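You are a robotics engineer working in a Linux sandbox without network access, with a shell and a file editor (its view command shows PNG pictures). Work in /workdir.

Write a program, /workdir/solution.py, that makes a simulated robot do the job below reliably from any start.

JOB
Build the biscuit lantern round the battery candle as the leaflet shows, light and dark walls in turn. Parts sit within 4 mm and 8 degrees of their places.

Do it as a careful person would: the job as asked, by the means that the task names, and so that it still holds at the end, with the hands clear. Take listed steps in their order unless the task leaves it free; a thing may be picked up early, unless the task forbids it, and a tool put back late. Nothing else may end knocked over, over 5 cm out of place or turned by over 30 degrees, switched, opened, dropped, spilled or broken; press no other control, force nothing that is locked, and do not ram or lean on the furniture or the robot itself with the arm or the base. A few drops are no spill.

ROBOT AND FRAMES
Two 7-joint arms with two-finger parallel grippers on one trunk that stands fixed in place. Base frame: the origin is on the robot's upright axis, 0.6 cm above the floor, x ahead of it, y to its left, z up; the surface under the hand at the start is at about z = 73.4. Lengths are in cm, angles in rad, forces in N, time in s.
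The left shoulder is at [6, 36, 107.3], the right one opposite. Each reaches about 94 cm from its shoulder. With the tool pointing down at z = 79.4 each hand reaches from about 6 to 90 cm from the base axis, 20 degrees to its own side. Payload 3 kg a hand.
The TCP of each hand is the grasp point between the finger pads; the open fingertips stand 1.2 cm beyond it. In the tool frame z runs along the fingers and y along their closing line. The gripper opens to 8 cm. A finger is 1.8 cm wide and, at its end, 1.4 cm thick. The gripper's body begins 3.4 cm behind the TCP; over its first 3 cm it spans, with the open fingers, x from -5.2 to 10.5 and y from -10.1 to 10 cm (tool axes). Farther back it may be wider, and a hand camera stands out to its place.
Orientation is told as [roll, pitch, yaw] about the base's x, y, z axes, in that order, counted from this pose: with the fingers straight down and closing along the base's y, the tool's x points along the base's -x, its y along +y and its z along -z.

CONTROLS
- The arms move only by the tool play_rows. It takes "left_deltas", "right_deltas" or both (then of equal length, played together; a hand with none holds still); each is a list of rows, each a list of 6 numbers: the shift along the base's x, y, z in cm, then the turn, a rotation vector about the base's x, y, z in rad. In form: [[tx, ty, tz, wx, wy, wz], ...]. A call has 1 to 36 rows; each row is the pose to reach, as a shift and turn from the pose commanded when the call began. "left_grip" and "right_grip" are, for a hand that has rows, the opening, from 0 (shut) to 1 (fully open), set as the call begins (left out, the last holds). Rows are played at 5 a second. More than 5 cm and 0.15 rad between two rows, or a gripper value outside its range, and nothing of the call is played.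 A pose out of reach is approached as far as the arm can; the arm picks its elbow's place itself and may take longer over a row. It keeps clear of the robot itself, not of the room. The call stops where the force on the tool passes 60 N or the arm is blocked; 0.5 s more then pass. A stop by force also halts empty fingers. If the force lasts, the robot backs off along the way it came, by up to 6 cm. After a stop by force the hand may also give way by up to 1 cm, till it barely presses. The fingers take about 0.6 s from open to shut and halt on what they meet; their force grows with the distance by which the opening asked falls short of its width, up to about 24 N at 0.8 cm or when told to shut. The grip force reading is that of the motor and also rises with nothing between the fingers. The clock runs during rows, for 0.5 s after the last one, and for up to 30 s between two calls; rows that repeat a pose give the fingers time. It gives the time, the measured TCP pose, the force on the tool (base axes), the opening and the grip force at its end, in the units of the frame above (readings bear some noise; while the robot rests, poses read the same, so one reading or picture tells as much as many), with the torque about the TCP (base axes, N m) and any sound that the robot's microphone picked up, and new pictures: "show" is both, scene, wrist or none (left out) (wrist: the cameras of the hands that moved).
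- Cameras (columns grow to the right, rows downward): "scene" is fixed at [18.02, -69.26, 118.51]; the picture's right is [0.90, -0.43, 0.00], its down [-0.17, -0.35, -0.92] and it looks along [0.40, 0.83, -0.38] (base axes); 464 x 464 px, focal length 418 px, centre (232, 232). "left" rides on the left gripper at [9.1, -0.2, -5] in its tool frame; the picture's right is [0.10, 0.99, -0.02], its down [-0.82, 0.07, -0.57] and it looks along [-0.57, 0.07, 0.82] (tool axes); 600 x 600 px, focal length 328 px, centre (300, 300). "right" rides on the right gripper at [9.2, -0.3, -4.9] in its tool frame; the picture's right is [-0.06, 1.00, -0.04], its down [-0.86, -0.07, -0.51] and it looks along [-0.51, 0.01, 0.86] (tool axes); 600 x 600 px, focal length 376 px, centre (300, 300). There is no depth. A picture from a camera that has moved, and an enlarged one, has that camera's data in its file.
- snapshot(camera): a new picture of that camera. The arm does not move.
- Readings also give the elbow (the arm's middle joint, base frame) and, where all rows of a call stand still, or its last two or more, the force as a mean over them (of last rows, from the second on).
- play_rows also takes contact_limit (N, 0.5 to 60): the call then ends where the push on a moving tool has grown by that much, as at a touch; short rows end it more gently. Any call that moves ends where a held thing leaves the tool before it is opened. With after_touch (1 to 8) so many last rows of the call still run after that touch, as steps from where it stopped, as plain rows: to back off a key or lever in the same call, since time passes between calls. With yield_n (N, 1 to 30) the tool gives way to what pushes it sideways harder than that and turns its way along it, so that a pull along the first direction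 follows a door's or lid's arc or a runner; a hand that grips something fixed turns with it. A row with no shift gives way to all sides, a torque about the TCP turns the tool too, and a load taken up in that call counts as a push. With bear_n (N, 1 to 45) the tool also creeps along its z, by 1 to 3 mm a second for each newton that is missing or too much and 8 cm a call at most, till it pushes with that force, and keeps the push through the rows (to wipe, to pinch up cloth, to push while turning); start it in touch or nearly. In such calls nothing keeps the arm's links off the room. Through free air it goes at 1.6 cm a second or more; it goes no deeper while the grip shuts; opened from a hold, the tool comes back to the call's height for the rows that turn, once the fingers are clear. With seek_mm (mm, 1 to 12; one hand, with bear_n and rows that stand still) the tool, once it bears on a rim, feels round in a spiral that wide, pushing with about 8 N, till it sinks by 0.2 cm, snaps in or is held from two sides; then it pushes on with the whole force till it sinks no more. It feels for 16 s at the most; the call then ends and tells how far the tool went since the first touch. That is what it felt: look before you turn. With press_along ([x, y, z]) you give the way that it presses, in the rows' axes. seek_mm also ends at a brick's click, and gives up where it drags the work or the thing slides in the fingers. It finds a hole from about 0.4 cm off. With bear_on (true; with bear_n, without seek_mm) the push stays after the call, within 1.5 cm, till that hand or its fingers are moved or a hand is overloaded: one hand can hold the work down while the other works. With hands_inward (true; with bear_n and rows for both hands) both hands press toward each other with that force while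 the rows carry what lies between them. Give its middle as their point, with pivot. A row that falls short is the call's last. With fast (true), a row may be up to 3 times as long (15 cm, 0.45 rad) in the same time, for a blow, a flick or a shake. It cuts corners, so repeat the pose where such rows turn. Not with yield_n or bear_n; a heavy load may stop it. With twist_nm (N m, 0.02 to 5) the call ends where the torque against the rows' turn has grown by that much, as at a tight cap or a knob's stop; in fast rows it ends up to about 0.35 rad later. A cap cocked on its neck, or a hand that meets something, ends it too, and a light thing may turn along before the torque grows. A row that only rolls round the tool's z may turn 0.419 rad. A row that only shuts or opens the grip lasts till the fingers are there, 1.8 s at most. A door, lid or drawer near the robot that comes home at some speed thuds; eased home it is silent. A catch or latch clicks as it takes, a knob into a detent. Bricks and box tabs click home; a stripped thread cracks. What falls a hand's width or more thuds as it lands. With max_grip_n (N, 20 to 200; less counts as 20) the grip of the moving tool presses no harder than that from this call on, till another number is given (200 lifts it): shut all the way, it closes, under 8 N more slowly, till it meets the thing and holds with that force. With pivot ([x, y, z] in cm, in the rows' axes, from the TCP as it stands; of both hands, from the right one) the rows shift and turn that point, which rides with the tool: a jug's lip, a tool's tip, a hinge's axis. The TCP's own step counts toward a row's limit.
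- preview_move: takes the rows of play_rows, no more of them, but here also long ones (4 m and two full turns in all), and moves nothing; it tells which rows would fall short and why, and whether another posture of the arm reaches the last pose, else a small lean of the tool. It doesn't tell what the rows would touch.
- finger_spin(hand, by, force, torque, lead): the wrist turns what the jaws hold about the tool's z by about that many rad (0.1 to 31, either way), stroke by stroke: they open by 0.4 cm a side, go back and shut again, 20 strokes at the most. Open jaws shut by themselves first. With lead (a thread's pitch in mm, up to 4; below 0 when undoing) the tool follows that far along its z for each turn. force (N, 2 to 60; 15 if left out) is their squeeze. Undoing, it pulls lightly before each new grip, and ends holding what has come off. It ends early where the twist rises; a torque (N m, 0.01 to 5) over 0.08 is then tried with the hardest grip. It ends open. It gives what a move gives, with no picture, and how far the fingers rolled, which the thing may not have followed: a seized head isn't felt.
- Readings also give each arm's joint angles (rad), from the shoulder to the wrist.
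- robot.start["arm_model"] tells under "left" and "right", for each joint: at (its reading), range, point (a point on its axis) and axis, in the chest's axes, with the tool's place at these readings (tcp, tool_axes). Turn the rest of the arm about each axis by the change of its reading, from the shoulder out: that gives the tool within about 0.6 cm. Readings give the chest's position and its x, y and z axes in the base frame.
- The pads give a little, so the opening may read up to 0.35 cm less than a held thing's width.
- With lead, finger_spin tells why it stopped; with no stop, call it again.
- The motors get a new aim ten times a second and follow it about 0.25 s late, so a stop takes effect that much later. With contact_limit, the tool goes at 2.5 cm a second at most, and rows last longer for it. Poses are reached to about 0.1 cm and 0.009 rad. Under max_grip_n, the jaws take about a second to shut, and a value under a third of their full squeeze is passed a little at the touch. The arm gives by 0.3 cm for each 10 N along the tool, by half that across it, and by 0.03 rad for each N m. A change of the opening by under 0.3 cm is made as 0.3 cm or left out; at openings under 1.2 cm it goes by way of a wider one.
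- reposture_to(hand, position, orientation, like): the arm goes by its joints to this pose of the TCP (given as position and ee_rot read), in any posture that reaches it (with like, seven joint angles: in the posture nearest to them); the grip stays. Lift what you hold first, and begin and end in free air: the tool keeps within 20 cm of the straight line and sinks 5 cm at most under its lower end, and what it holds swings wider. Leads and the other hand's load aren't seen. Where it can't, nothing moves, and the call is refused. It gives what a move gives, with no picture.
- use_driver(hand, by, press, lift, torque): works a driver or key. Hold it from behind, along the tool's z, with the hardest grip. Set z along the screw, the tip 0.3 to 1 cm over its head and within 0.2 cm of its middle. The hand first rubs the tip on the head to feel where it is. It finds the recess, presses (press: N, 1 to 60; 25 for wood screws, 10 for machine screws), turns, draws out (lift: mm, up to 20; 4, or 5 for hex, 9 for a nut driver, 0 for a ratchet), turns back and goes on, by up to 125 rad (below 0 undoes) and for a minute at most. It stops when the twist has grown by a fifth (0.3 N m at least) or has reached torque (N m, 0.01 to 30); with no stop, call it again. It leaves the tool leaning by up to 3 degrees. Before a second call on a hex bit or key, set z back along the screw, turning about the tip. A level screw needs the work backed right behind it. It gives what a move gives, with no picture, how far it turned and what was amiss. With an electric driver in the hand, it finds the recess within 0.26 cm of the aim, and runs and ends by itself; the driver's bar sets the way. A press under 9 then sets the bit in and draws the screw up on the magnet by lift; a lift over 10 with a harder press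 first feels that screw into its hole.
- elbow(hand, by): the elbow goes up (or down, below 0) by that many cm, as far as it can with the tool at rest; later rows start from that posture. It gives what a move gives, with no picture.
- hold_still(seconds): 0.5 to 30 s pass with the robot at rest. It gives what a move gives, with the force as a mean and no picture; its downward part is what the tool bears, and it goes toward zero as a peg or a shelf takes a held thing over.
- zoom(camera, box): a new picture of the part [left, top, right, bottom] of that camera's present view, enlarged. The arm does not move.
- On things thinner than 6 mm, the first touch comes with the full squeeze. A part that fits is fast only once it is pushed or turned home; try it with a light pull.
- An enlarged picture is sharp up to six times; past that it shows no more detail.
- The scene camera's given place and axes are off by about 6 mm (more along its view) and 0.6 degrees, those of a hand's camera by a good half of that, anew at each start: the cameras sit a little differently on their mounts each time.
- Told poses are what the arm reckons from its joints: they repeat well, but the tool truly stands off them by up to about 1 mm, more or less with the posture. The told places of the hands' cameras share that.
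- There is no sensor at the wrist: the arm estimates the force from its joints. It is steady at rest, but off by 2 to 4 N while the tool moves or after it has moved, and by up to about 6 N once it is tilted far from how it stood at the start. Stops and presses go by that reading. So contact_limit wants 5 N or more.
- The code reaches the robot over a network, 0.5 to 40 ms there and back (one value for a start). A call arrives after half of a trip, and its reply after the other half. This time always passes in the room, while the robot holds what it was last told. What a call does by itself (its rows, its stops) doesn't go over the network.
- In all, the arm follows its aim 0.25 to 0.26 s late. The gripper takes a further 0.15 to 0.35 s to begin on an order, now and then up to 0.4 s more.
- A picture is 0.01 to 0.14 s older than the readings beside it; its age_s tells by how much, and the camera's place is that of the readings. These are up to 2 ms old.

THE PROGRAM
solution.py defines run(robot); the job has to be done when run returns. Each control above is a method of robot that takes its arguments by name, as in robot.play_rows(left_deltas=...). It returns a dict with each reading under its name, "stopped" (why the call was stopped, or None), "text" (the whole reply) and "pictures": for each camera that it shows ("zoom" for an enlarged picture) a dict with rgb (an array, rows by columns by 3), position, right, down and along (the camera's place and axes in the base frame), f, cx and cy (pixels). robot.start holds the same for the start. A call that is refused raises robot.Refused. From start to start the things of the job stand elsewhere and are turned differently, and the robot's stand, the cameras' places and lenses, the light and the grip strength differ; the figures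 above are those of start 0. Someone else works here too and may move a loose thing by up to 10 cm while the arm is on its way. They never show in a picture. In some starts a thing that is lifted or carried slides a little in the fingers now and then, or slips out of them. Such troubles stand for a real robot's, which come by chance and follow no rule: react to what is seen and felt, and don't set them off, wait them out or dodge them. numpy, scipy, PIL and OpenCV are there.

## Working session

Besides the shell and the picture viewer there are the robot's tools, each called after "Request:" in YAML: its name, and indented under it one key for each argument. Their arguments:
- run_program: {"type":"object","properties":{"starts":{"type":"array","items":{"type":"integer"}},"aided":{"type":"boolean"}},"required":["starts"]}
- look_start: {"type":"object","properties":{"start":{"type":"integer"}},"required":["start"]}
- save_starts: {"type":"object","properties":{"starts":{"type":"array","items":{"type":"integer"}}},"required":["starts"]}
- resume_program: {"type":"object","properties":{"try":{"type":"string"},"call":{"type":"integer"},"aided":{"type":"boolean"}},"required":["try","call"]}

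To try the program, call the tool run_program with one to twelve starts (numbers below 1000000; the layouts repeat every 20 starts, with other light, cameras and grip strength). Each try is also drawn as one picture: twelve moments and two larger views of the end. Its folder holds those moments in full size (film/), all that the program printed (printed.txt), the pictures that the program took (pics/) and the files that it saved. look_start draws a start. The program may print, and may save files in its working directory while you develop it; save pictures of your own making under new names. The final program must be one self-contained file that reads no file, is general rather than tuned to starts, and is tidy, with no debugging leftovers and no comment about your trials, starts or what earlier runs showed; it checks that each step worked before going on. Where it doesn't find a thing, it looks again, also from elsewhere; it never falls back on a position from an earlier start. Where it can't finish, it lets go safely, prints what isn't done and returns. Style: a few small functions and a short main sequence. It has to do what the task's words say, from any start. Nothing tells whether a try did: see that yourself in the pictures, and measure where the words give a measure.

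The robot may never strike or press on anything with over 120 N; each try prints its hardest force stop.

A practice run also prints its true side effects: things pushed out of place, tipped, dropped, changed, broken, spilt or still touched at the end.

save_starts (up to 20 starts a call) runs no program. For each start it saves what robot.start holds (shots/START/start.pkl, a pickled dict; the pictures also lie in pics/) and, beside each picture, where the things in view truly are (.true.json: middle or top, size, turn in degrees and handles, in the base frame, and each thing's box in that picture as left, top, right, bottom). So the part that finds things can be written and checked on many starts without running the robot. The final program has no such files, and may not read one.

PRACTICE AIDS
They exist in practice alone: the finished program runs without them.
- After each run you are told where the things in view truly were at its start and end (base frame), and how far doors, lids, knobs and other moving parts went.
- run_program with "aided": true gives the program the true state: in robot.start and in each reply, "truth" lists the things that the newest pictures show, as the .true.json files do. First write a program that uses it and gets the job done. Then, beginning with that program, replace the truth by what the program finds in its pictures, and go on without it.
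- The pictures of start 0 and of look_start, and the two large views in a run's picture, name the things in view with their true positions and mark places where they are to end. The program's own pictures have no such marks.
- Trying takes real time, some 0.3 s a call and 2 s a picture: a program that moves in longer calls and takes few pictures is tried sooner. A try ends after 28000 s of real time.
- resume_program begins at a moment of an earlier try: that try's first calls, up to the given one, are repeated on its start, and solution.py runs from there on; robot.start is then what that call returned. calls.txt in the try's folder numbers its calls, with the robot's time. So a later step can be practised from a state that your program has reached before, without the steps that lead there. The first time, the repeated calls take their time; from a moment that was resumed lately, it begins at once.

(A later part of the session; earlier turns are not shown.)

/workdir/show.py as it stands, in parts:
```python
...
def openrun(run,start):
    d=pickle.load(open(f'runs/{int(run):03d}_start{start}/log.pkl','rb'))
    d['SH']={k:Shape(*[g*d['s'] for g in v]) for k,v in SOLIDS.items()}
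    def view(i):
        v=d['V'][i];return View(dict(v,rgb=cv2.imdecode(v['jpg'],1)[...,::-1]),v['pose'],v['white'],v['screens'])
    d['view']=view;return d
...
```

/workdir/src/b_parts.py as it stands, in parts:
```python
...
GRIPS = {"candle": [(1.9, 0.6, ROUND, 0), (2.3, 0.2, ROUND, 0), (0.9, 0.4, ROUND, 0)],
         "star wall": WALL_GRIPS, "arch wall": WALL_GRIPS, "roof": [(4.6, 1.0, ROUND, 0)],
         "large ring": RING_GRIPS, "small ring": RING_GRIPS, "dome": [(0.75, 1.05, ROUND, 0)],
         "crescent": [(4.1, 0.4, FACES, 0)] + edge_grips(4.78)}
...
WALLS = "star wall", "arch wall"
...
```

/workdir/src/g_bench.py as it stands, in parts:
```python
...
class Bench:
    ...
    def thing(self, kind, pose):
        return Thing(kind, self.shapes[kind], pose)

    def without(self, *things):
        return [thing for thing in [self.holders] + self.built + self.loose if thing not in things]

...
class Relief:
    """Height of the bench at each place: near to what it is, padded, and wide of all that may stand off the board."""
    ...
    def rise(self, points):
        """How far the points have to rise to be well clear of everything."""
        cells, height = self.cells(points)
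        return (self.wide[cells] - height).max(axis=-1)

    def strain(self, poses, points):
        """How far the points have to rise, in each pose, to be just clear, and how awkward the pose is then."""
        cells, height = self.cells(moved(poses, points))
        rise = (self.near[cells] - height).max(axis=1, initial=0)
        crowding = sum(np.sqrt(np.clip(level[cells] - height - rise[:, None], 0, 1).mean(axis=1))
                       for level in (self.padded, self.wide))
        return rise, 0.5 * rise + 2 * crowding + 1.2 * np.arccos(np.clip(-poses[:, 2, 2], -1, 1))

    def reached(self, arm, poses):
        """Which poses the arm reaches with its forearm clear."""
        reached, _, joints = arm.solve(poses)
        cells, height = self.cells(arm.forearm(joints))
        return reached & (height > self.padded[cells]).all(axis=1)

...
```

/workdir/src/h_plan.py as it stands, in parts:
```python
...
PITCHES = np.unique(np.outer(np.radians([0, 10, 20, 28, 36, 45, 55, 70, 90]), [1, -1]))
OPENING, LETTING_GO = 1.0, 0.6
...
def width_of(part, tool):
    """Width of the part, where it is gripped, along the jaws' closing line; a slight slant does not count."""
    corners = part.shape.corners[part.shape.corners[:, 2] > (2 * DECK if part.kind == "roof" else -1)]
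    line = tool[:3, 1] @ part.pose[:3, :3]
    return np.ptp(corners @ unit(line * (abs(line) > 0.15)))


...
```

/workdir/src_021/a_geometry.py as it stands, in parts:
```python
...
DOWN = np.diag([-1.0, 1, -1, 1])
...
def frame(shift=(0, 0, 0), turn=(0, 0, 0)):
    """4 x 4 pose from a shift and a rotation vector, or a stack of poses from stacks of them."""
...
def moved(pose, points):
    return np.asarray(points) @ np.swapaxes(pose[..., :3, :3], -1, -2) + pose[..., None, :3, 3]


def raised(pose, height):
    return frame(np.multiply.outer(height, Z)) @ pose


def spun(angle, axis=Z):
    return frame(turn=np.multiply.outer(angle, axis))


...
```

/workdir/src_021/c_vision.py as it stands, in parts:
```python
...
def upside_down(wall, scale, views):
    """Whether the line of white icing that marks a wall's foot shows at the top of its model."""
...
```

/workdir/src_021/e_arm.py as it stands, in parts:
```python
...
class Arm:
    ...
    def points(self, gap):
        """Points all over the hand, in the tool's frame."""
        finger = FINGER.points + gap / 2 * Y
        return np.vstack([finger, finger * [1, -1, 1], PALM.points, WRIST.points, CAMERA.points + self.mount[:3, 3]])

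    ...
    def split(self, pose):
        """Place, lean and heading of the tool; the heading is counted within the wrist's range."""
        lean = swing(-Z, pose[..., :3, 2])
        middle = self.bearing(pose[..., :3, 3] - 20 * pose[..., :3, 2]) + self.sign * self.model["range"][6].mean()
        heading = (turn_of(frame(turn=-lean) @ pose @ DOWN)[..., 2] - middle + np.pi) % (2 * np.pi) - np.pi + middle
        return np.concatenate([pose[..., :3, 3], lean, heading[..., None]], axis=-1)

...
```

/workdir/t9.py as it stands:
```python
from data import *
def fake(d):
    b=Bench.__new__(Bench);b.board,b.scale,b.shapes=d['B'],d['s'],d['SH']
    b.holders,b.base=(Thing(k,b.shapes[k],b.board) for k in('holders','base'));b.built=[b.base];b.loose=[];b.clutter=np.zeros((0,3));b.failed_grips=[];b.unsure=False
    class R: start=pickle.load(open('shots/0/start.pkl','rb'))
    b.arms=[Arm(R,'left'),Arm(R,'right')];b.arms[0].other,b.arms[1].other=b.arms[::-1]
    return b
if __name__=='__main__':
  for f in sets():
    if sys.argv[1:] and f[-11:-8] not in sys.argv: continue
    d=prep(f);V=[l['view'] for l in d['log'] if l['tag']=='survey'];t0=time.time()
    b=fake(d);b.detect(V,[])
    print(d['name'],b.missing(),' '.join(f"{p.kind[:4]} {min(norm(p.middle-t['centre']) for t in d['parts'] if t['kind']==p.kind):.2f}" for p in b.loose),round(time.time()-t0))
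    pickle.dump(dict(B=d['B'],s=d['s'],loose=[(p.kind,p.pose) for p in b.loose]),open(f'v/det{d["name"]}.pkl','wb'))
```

View /workdir/v/a.jpg

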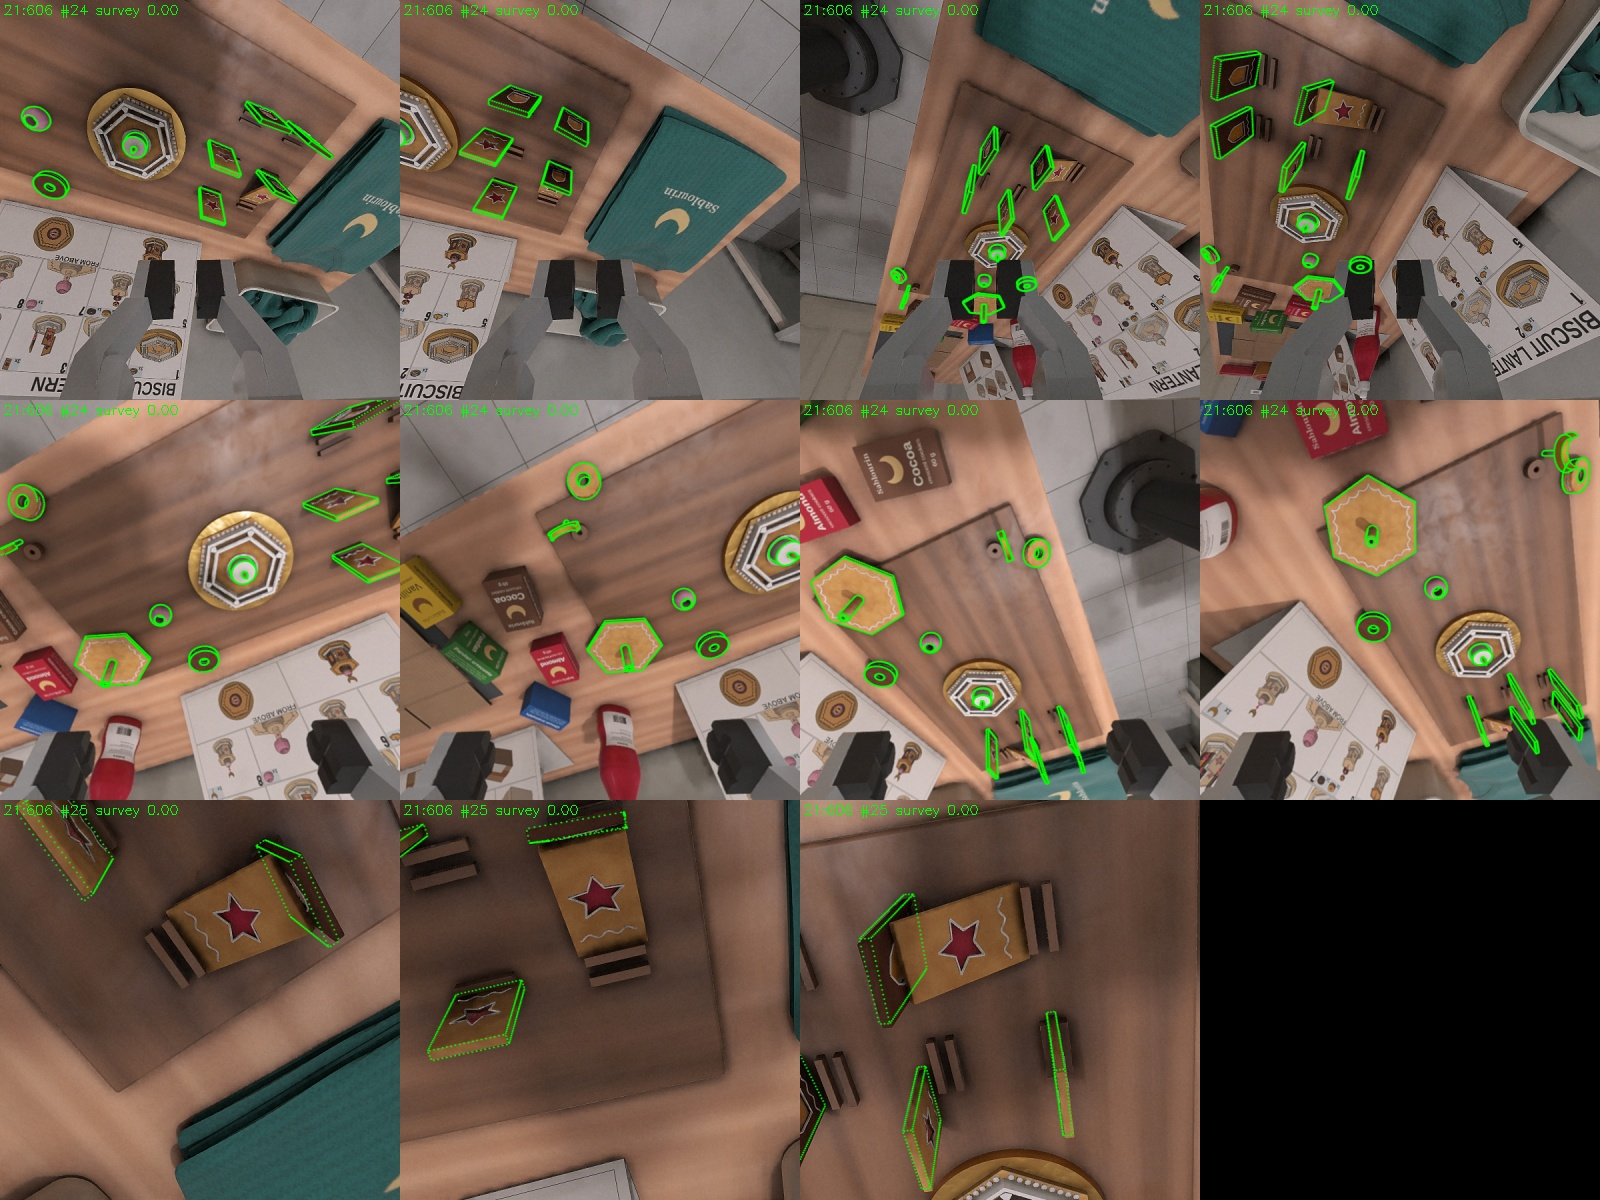

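```bash
cd /workdir && cat > t52.py <<'E'
# t52.py RUN:START fit# : why no plan
from show import *
from t9 import fake
def state(a,n):
    d=openrun(*a.split(':'));b=fake(dict(B=d['board'],s=d['s'],SH=d['SH']));r=d['R'][n]
    T=[b.thing(k,T) for k,T in r['others'][1:]];p=b.thing(r['kind'],r['after'])
    b.built=[t for t in T if norm((t.middle-b.board[:3,3])[:2])<6];b.base=b.built[0];b.loose=[t for t in T if t not in b.built]+[p]
    if p.kind in WALLS and p.pose[2,2]<.99 and upside_down(p,b.scale,[d['view'](i) for i in r['views']]): p.pose=p.pose @ frame(2 * p.shape.middle, np.pi * Y)
    return b,p
if __name__=='__main__':
    b,p=state(sys.argv[1],int(sys.argv[2]));rel=Relief(b,b.without(p))
    print(p.middle,p.pose[:3,2],moved(inv(b.board)@p.pose,p.shape.corners)[:,2].min())
    for arm in b.arms:
      for height,slack,headings,aw in GRIPS[p.kind][:8]:
        tools = p.pose @ frame(height * b.scale * Z) @ spun(headings)[:, None] @ DOWN @ spun(PITCHES, Y)
        roomy = moved(inv(tools) @ p.pose, p.shape.corners)[..., 2].min(axis=-1) > -3.3
        tools = tools[roomy & (tools[..., 2, 2] < -0.5) & (abs(tools[..., 2, 1]) < 0.25)]
        if not len(tools): continue
        w=width_of(p,tools[0]);rise,c=rel.strain(tools,arm.points(w+OPENING))
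        print(arm.side,height,rise.round(2),rel.reached(arm,raised(tools,rise))*1)
E
export OMP_NUM_THREADS=1; python3 t52.py 21:618 128; python3 t52.py 21:618 135 | grep 7.5; python3 t52.py 21:615 206; grep -A200 "INJECT DROP arch" runs/021_start615/log.txt | grep "SEATED\|survey#\|cost" | head -12 | cut -c1-330;  python3 show.py 21:615 93 94 130 131
```

```text
[ 64.86 -11.22  74.77] [ 0.51 -0.86 -0.  ] -0.10530301976665424
left 7.5 [8.61 6.01 3.45 1.35 1.11 1.11 1.35 1.41 2.75 4.09] [0 0 0 0 0 1 0 0 0 0]
left 6 [8.61 6.95 4.18 1.34 1.11 1.11 1.34 1.41 1.39 3.4 ] [0 0 0 0 0 1 0 0 0 0]
left 4.4 [6.95 4.94 1.75 1.11 1.11 1.34 1.4  1.39] [0 0 0 0 1 0 0 0]
left 2.8 [1.75 1.1  1.1  1.34] [0 0 1 0]
left 1.3 [1.75 7.04 7.04 1.33] [0 0 1 0]
right 7.5 [8.6  6.03 3.72 1.35 1.11 1.11 1.35 1.41 2.75 4.09] [1 1 1 1 1 1 1 1 1 1]
right 6 [8.6  6.96 4.72 1.67 1.11 1.11 1.34 1.41 1.39 3.4 ] [1 1 1 1 1 1 1 1 1 1]
right 4.4 [6.96 4.98 1.82 1.11 1.11 1.34 1.4  1.39] [1 1 1 1 1 1 1 1]
right 2.8 [1.82 1.1  1.1  1.34] [1 1 1 1]
right 1.3 [1.82 7.04 7.04 1.33] [1 1 1 1]
left 7.5 [5.95 4.29 2.29 1.4  1.16 1.16 1.4  1.46 1.44 1.39] [0 0 0 0 1 1 1 1 1 1]
right 7.5 [5.94 4.3  2.32 1.4  1.16 1.16 1.4  1.46 1.44 1.39] [0 0 1 1 1 1 1 1 0 0]
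[54.31 -5.37 74.75] [-0.06  1.    0.  ] -0.11040691657838853
left 7.5 [7.08 6.92 7.28 7.38 7.19 7.19 7.38 7.28 6.92 3.39] [1 1 1 1 1 0 1 1 1 1]
left 6 [8.58 8.17 8.32 7.7  7.19 7.19 7.7  8.32 8.17 8.58] [1 1 1 1 1 0 1 1 1 1]
left 4.4 [9.8  9.11 8.17 7.19 7.19 8.17 9.11 9.8 ] [1 1 1 1 0 1 1 1]
left 2.8 [8.18 7.19 7.19 8.18] [1 1 0 1]
left 1.3 [8.18 7.18 7.18 8.18] [1 1 0 1]
right 7.5 [7.07 6.92 7.28 7.38 7.19 7.19 7.38 7.28 6.92 3.39] [0 0 0 0 0 1 1 1 1 1]
right 6 [8.58 8.17 8.32 7.7  7.19 7.19 7.7  8.32 8.17 8.58] [0 0 0 0 0 1 1 1 1 1]
right 4.4 [9.8  9.11 8.17 7.19 7.19 8.17 9.11 9.8 ] [0 0 0 0 1 1 1 1]
right 2.8 [8.18 7.19 7.19 8.18] [0 0 1 1]
right 1.3 [8.18 7.18 7.18 8.18] [0 0 1 1]
1500.0 c913 survey#165 [('small', 61.2, -20.0, 75.2, 0), ('roof', 74.1, -19.6, 77.7, 0), ('dome', 48.0, -20.6, 75.1, 27), ('arch ', 54.3, -5.4, 74.8, 89), ('cresc', 53.3, -30.1, 77.5, 0), ('large', 54.5, 2.9, 75.2, 0), ('arch ', 68.8, 20.6, 78.8, 0), ('arch ', 56.9, 14.5, 78.8, 0), (8,)]  []
1500.0 c913 plan arch wall cost -0.06 left [68.84 20.69 82.1  -0.02  0.    0.   -1.76] [66.5  -7.03 83.91 -0.   -0.    0.   -0.56] 0.1s
1500.0 c913 plan arch wall cost -0.03 left [56.89 14.48 82.11  0.01 -0.01  0.   -1.44] [66.5  -7.03 83.91 -0.   -0.    0.   -0.56] 0.1s
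1524.4 c917 plan arch wall cost -0.07 left [68.87 20.69 82.12 -0.   -0.    0.   -1.72] [66.5  -7.03 83.91 -0.   -0.    0.   -0.56] 0.1s
1566.3 c948 SEATED arch wall [-0.01 -0.01 0.03 | 0.0 -0.1 -0.2]
1568.5 c949 plan arch wall cost 0.05 left [56.89 14.48 82.11  0.01 -0.01  0.   -1.44] [66.82  1.05 83.9  -0.   -0.    0.    0.48] 0.1s
1581.1 c955 plan arch wall cost 0.02 left [56.87 14.59 82.1   0.   -0.    0.   -1.45] [66.82  1.05 83.9  -0.   -0.    0.    0.48] 0.1s
1626.3 c988 SEATED arch wall [0.04 0.02 0.06 | -0.0 -0.4 -0.1]
1676.3 c1019 survey#205 [('small', 61.2, -20.0, 75.2, 0), ('roof', 74.2, -19.6, 77.7, 0), ('dome', 48.0, -20.6, 75.1, 28), ('large', 54.5, 2.9, 75.2, 1), ('cresc', 53.3, -30.1, 77.5, 0), ('arch ', 54.3, -5.3, 74.8, 89), (8,)]  []
1736.5 c1050 survey#207 [('small', 61.2, -19.9, 75.2, 0), ('roof', 74.2, -19.6, 77.7, 0), ('cresc', 53.2, -30.1, 77.5, 0), ('arch ', 54.3, -5.3, 74.8, 90), ('dome', 48.0, -20.6, 75.0, 28), ('large', 54.5, 2.9, 75.2, 0), (8,)]  []
1796.2 c1080 survey#209 [('small', 61.2, -20.0, 75.1, 0), ('roof', 74.2, -19.6, 77.7, 0), ('dome', 48.0, -20.6, 75.0, 27), ('arch ', 54.2, -5.3, 74.8, 89), ('cresc', 53.2, -30.1, 77.5, 0), ('large', 54.4, 2.9, 75.2, 0), (8,)]  []
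1854.8 c1111 survey#211 [('roof', 74.2, -19.6, 77.7, 0), ('small', 61.2, -20.0, 75.2, 0), ('dome', 48.0, -20.6, 75.0, 28), ('large', 54.5, 2.9, 75.2, 0), ('arch ', 54.3, -5.3, 74.8, 90), ('cresc', 53.3, -30.2, 77.6, 0), (8,)]  []
```

View /workdir/v/a.jpg

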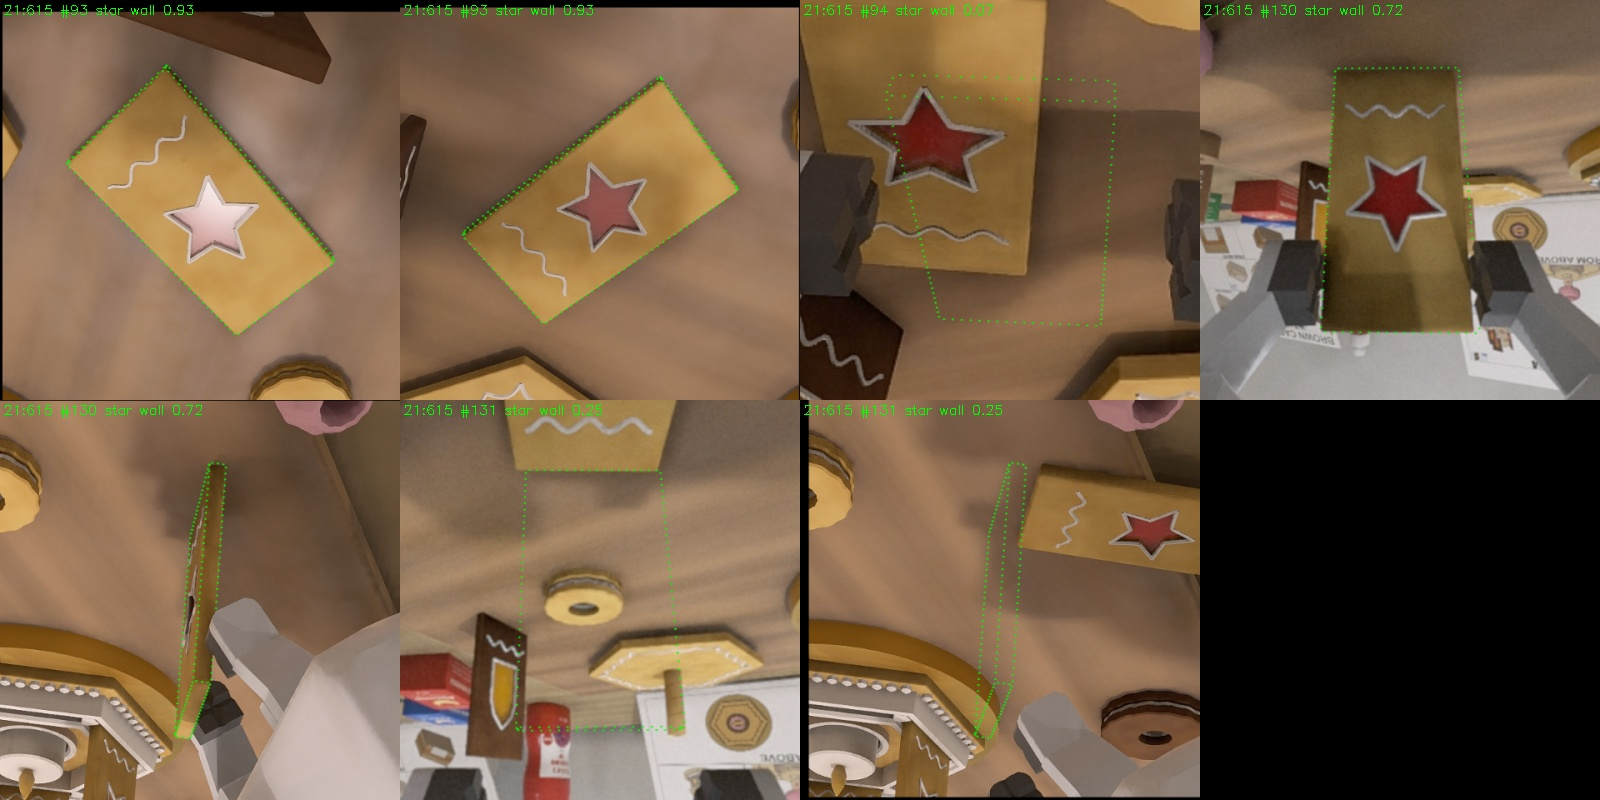

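```bash
cd /workdir && for f in runs/009_*/log.txt runs/01[5689]_*/log.txt runs/02*/log.txt; do n=$(grep -c "PINCH.*True" $f); t=$(grep "TROUBLE" $f | grep -v "injected\|cannot be\|was found\|fell short\|blocked" | head -3 | sed 's/ c[0-9]* TROUBLE the//; s/arm stopped: stopped in row//; s/(.* hand)://' | cut -c1-52 | tr '\n' ';'); [ -n "$t" ] && echo "${f:5:12} $n $t"; done; ls -d runs/009_* runs/01[5689]_* runs/02* | wc -l; grep -B14 "NOT SEATED star" runs/021_start615/log.txt | cut -c1-150
```

```text
009_start200 0  180.6 star wall does not go into its seat; 275.6 star wall does not go into its seat; 376.1 star wall does not go into its seat;
009_start201 0  118.7 candle has moved; 246.6 star wall does not go into its seat; 333.0 star wall does not go into its seat;
009_start203 0  204.8 star wall does not go into its seat; 298.6 star wall does not go into its seat; 376.5 grip on the star wall failed;
009_start207 0  185.5 star wall does not go into its seat; 281.7 star wall does not go into its seat; 355.8 left  4  the held thing left the tool; the co;
015_start200 13  606.2 large ring does not show in the fingers; 663.8 large ring has moved;
015_start201 20  395.1 arch wall does not show in the fingers; 497.8 arch wall does not show in the fingers; 596.2 arch wall does not show in the fingers;
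015_start203 12  822.7 crescent does not show in the fingers;
015_start207 12  616.6 large ring has moved;
016_start204 15  619.3 right  1  the held thing left the tool; the c; 710.3 right  1  the held thing left the tool; the c;
016_start205 8  618.4 large ring has moved; 672.1 right  7  the force on the tool passed its li;
016_start206 13  687.7 right  1  the held thing left the tool; the c;
016_start208 13  592.9 left  1  the held thing left the tool; the co;
016_start215 12  585.0 roof has moved;1273.8 grip on the crescent failed;
016_start217 17  350.8 grip on the star wall failed; 896.6 right  1  the held thing left the tool; the c; 987.6 right  1  the held thing left the tool; the c;
018_start311 13  196.7 right  4  the held thing left the tool; the c; 571.5 star wall does not sit right;
018_start315 13  913.4 crescent does not sit right;
018_start317 15 1064.3 crescent does not sit right;1530.2 crescent is not where it was seen;
019_start316 13  583.5 arch wall does not sit right;
019_start318 14  745.4 small ring does not show in the fingers; 859.9 small ring does not show in the fingers;
020_start505 14  750.8 right  5  the force on the tool changed by as;
020_start515 8  233.7 arch wall does not sit right;
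020_start518 13  759.7 small ring has slipped out of the fingers;
021_start516 13  227.1 candle has moved;
021_start608 13 1033.7 crescent has moved;
021_start615 18  750.5 star wall has moved;1166.6 star wall does not sit right;
55
1134.4 c673    fit#126 star wall q0.95 col0.66 n1 [0.02 0.07 0.04 | -0.2 0.2 0.0] 
1134.4 c673    fit#127 star wall q0.92 col0.67 n1 [-0.01 -0.04 -0.06 | 0.4 -0.4 -0.0] 
1136.4 c674   play left {'contact_limit': 9} miss [-0.01 0.01 0.01 | -0.1 -0.1 0.0] gap 5.5 0.0 F [ 0.3 -1.5  1.1] 
1143.8 c681   feel 4.46 1.6
1151.2 c688   feel 4.43 1.9
1151.2 c688 PINCH 4.48 4.43 1.5 True 15s
1158.7 c692    fit#128 star wall q0.71 col0.64 n1 [-0.10 0.17 -0.07 | -0.3 -0.4 0.9] 
1158.7 c692   slip [0.21 0.07 -0.05 | -0.5 -0.5 -0.7]
1160.5 c695    fit#129 star wall q0.69 col0.63 n3 [-0.01 0.03 -0.01 | 0.0 -0.0 -0.1] 
1160.5 c695   slip [0.02 0.01 -0.01 | 0.0 0.0 0.1]
1163.1 c698   play left {'contact_limit': 8} miss [-0.01 -0.00 -0.02 | 0.1 -0.0 -0.2] gap 4.43 2.3 F [ 1.2 -3.   1.2] 
1163.1 c700    fit#130 star wall q0.72 col0.59 n3 [0.02 -0.01 0.02 | 0.1 0.0 -0.1] 
1163.1 c700   slip [-0.03 0.00 -0.01 | 0.0 0.0 0.2]
1166.6 c704    fit#131 star wall q0.25 col0.23 n4 [0.45 -0.08 0.10 | -0.9 -0.2 -1.3] FAIL
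1166.6 c704 NOT SEATED star wall [-0.00 0.00 0.00 | 0.0 0.0 -0.0]
```

```bash
cd /workdir && cat build.sh && wc -l src/*.py
```

```text
#!/bin/sh
cat src/*.py "$@" > solution.py && python3 -c "import solution"
  130 src/a_geometry.py
   87 src/b_parts.py
  117 src/c_vision.py
   99 src/d_find.py
  221 src/e_arm.py
   81 src/f_setup.py
  175 src/g_bench.py
  145 src/h_plan.py
  271 src/i_job.py
 1326 total
```

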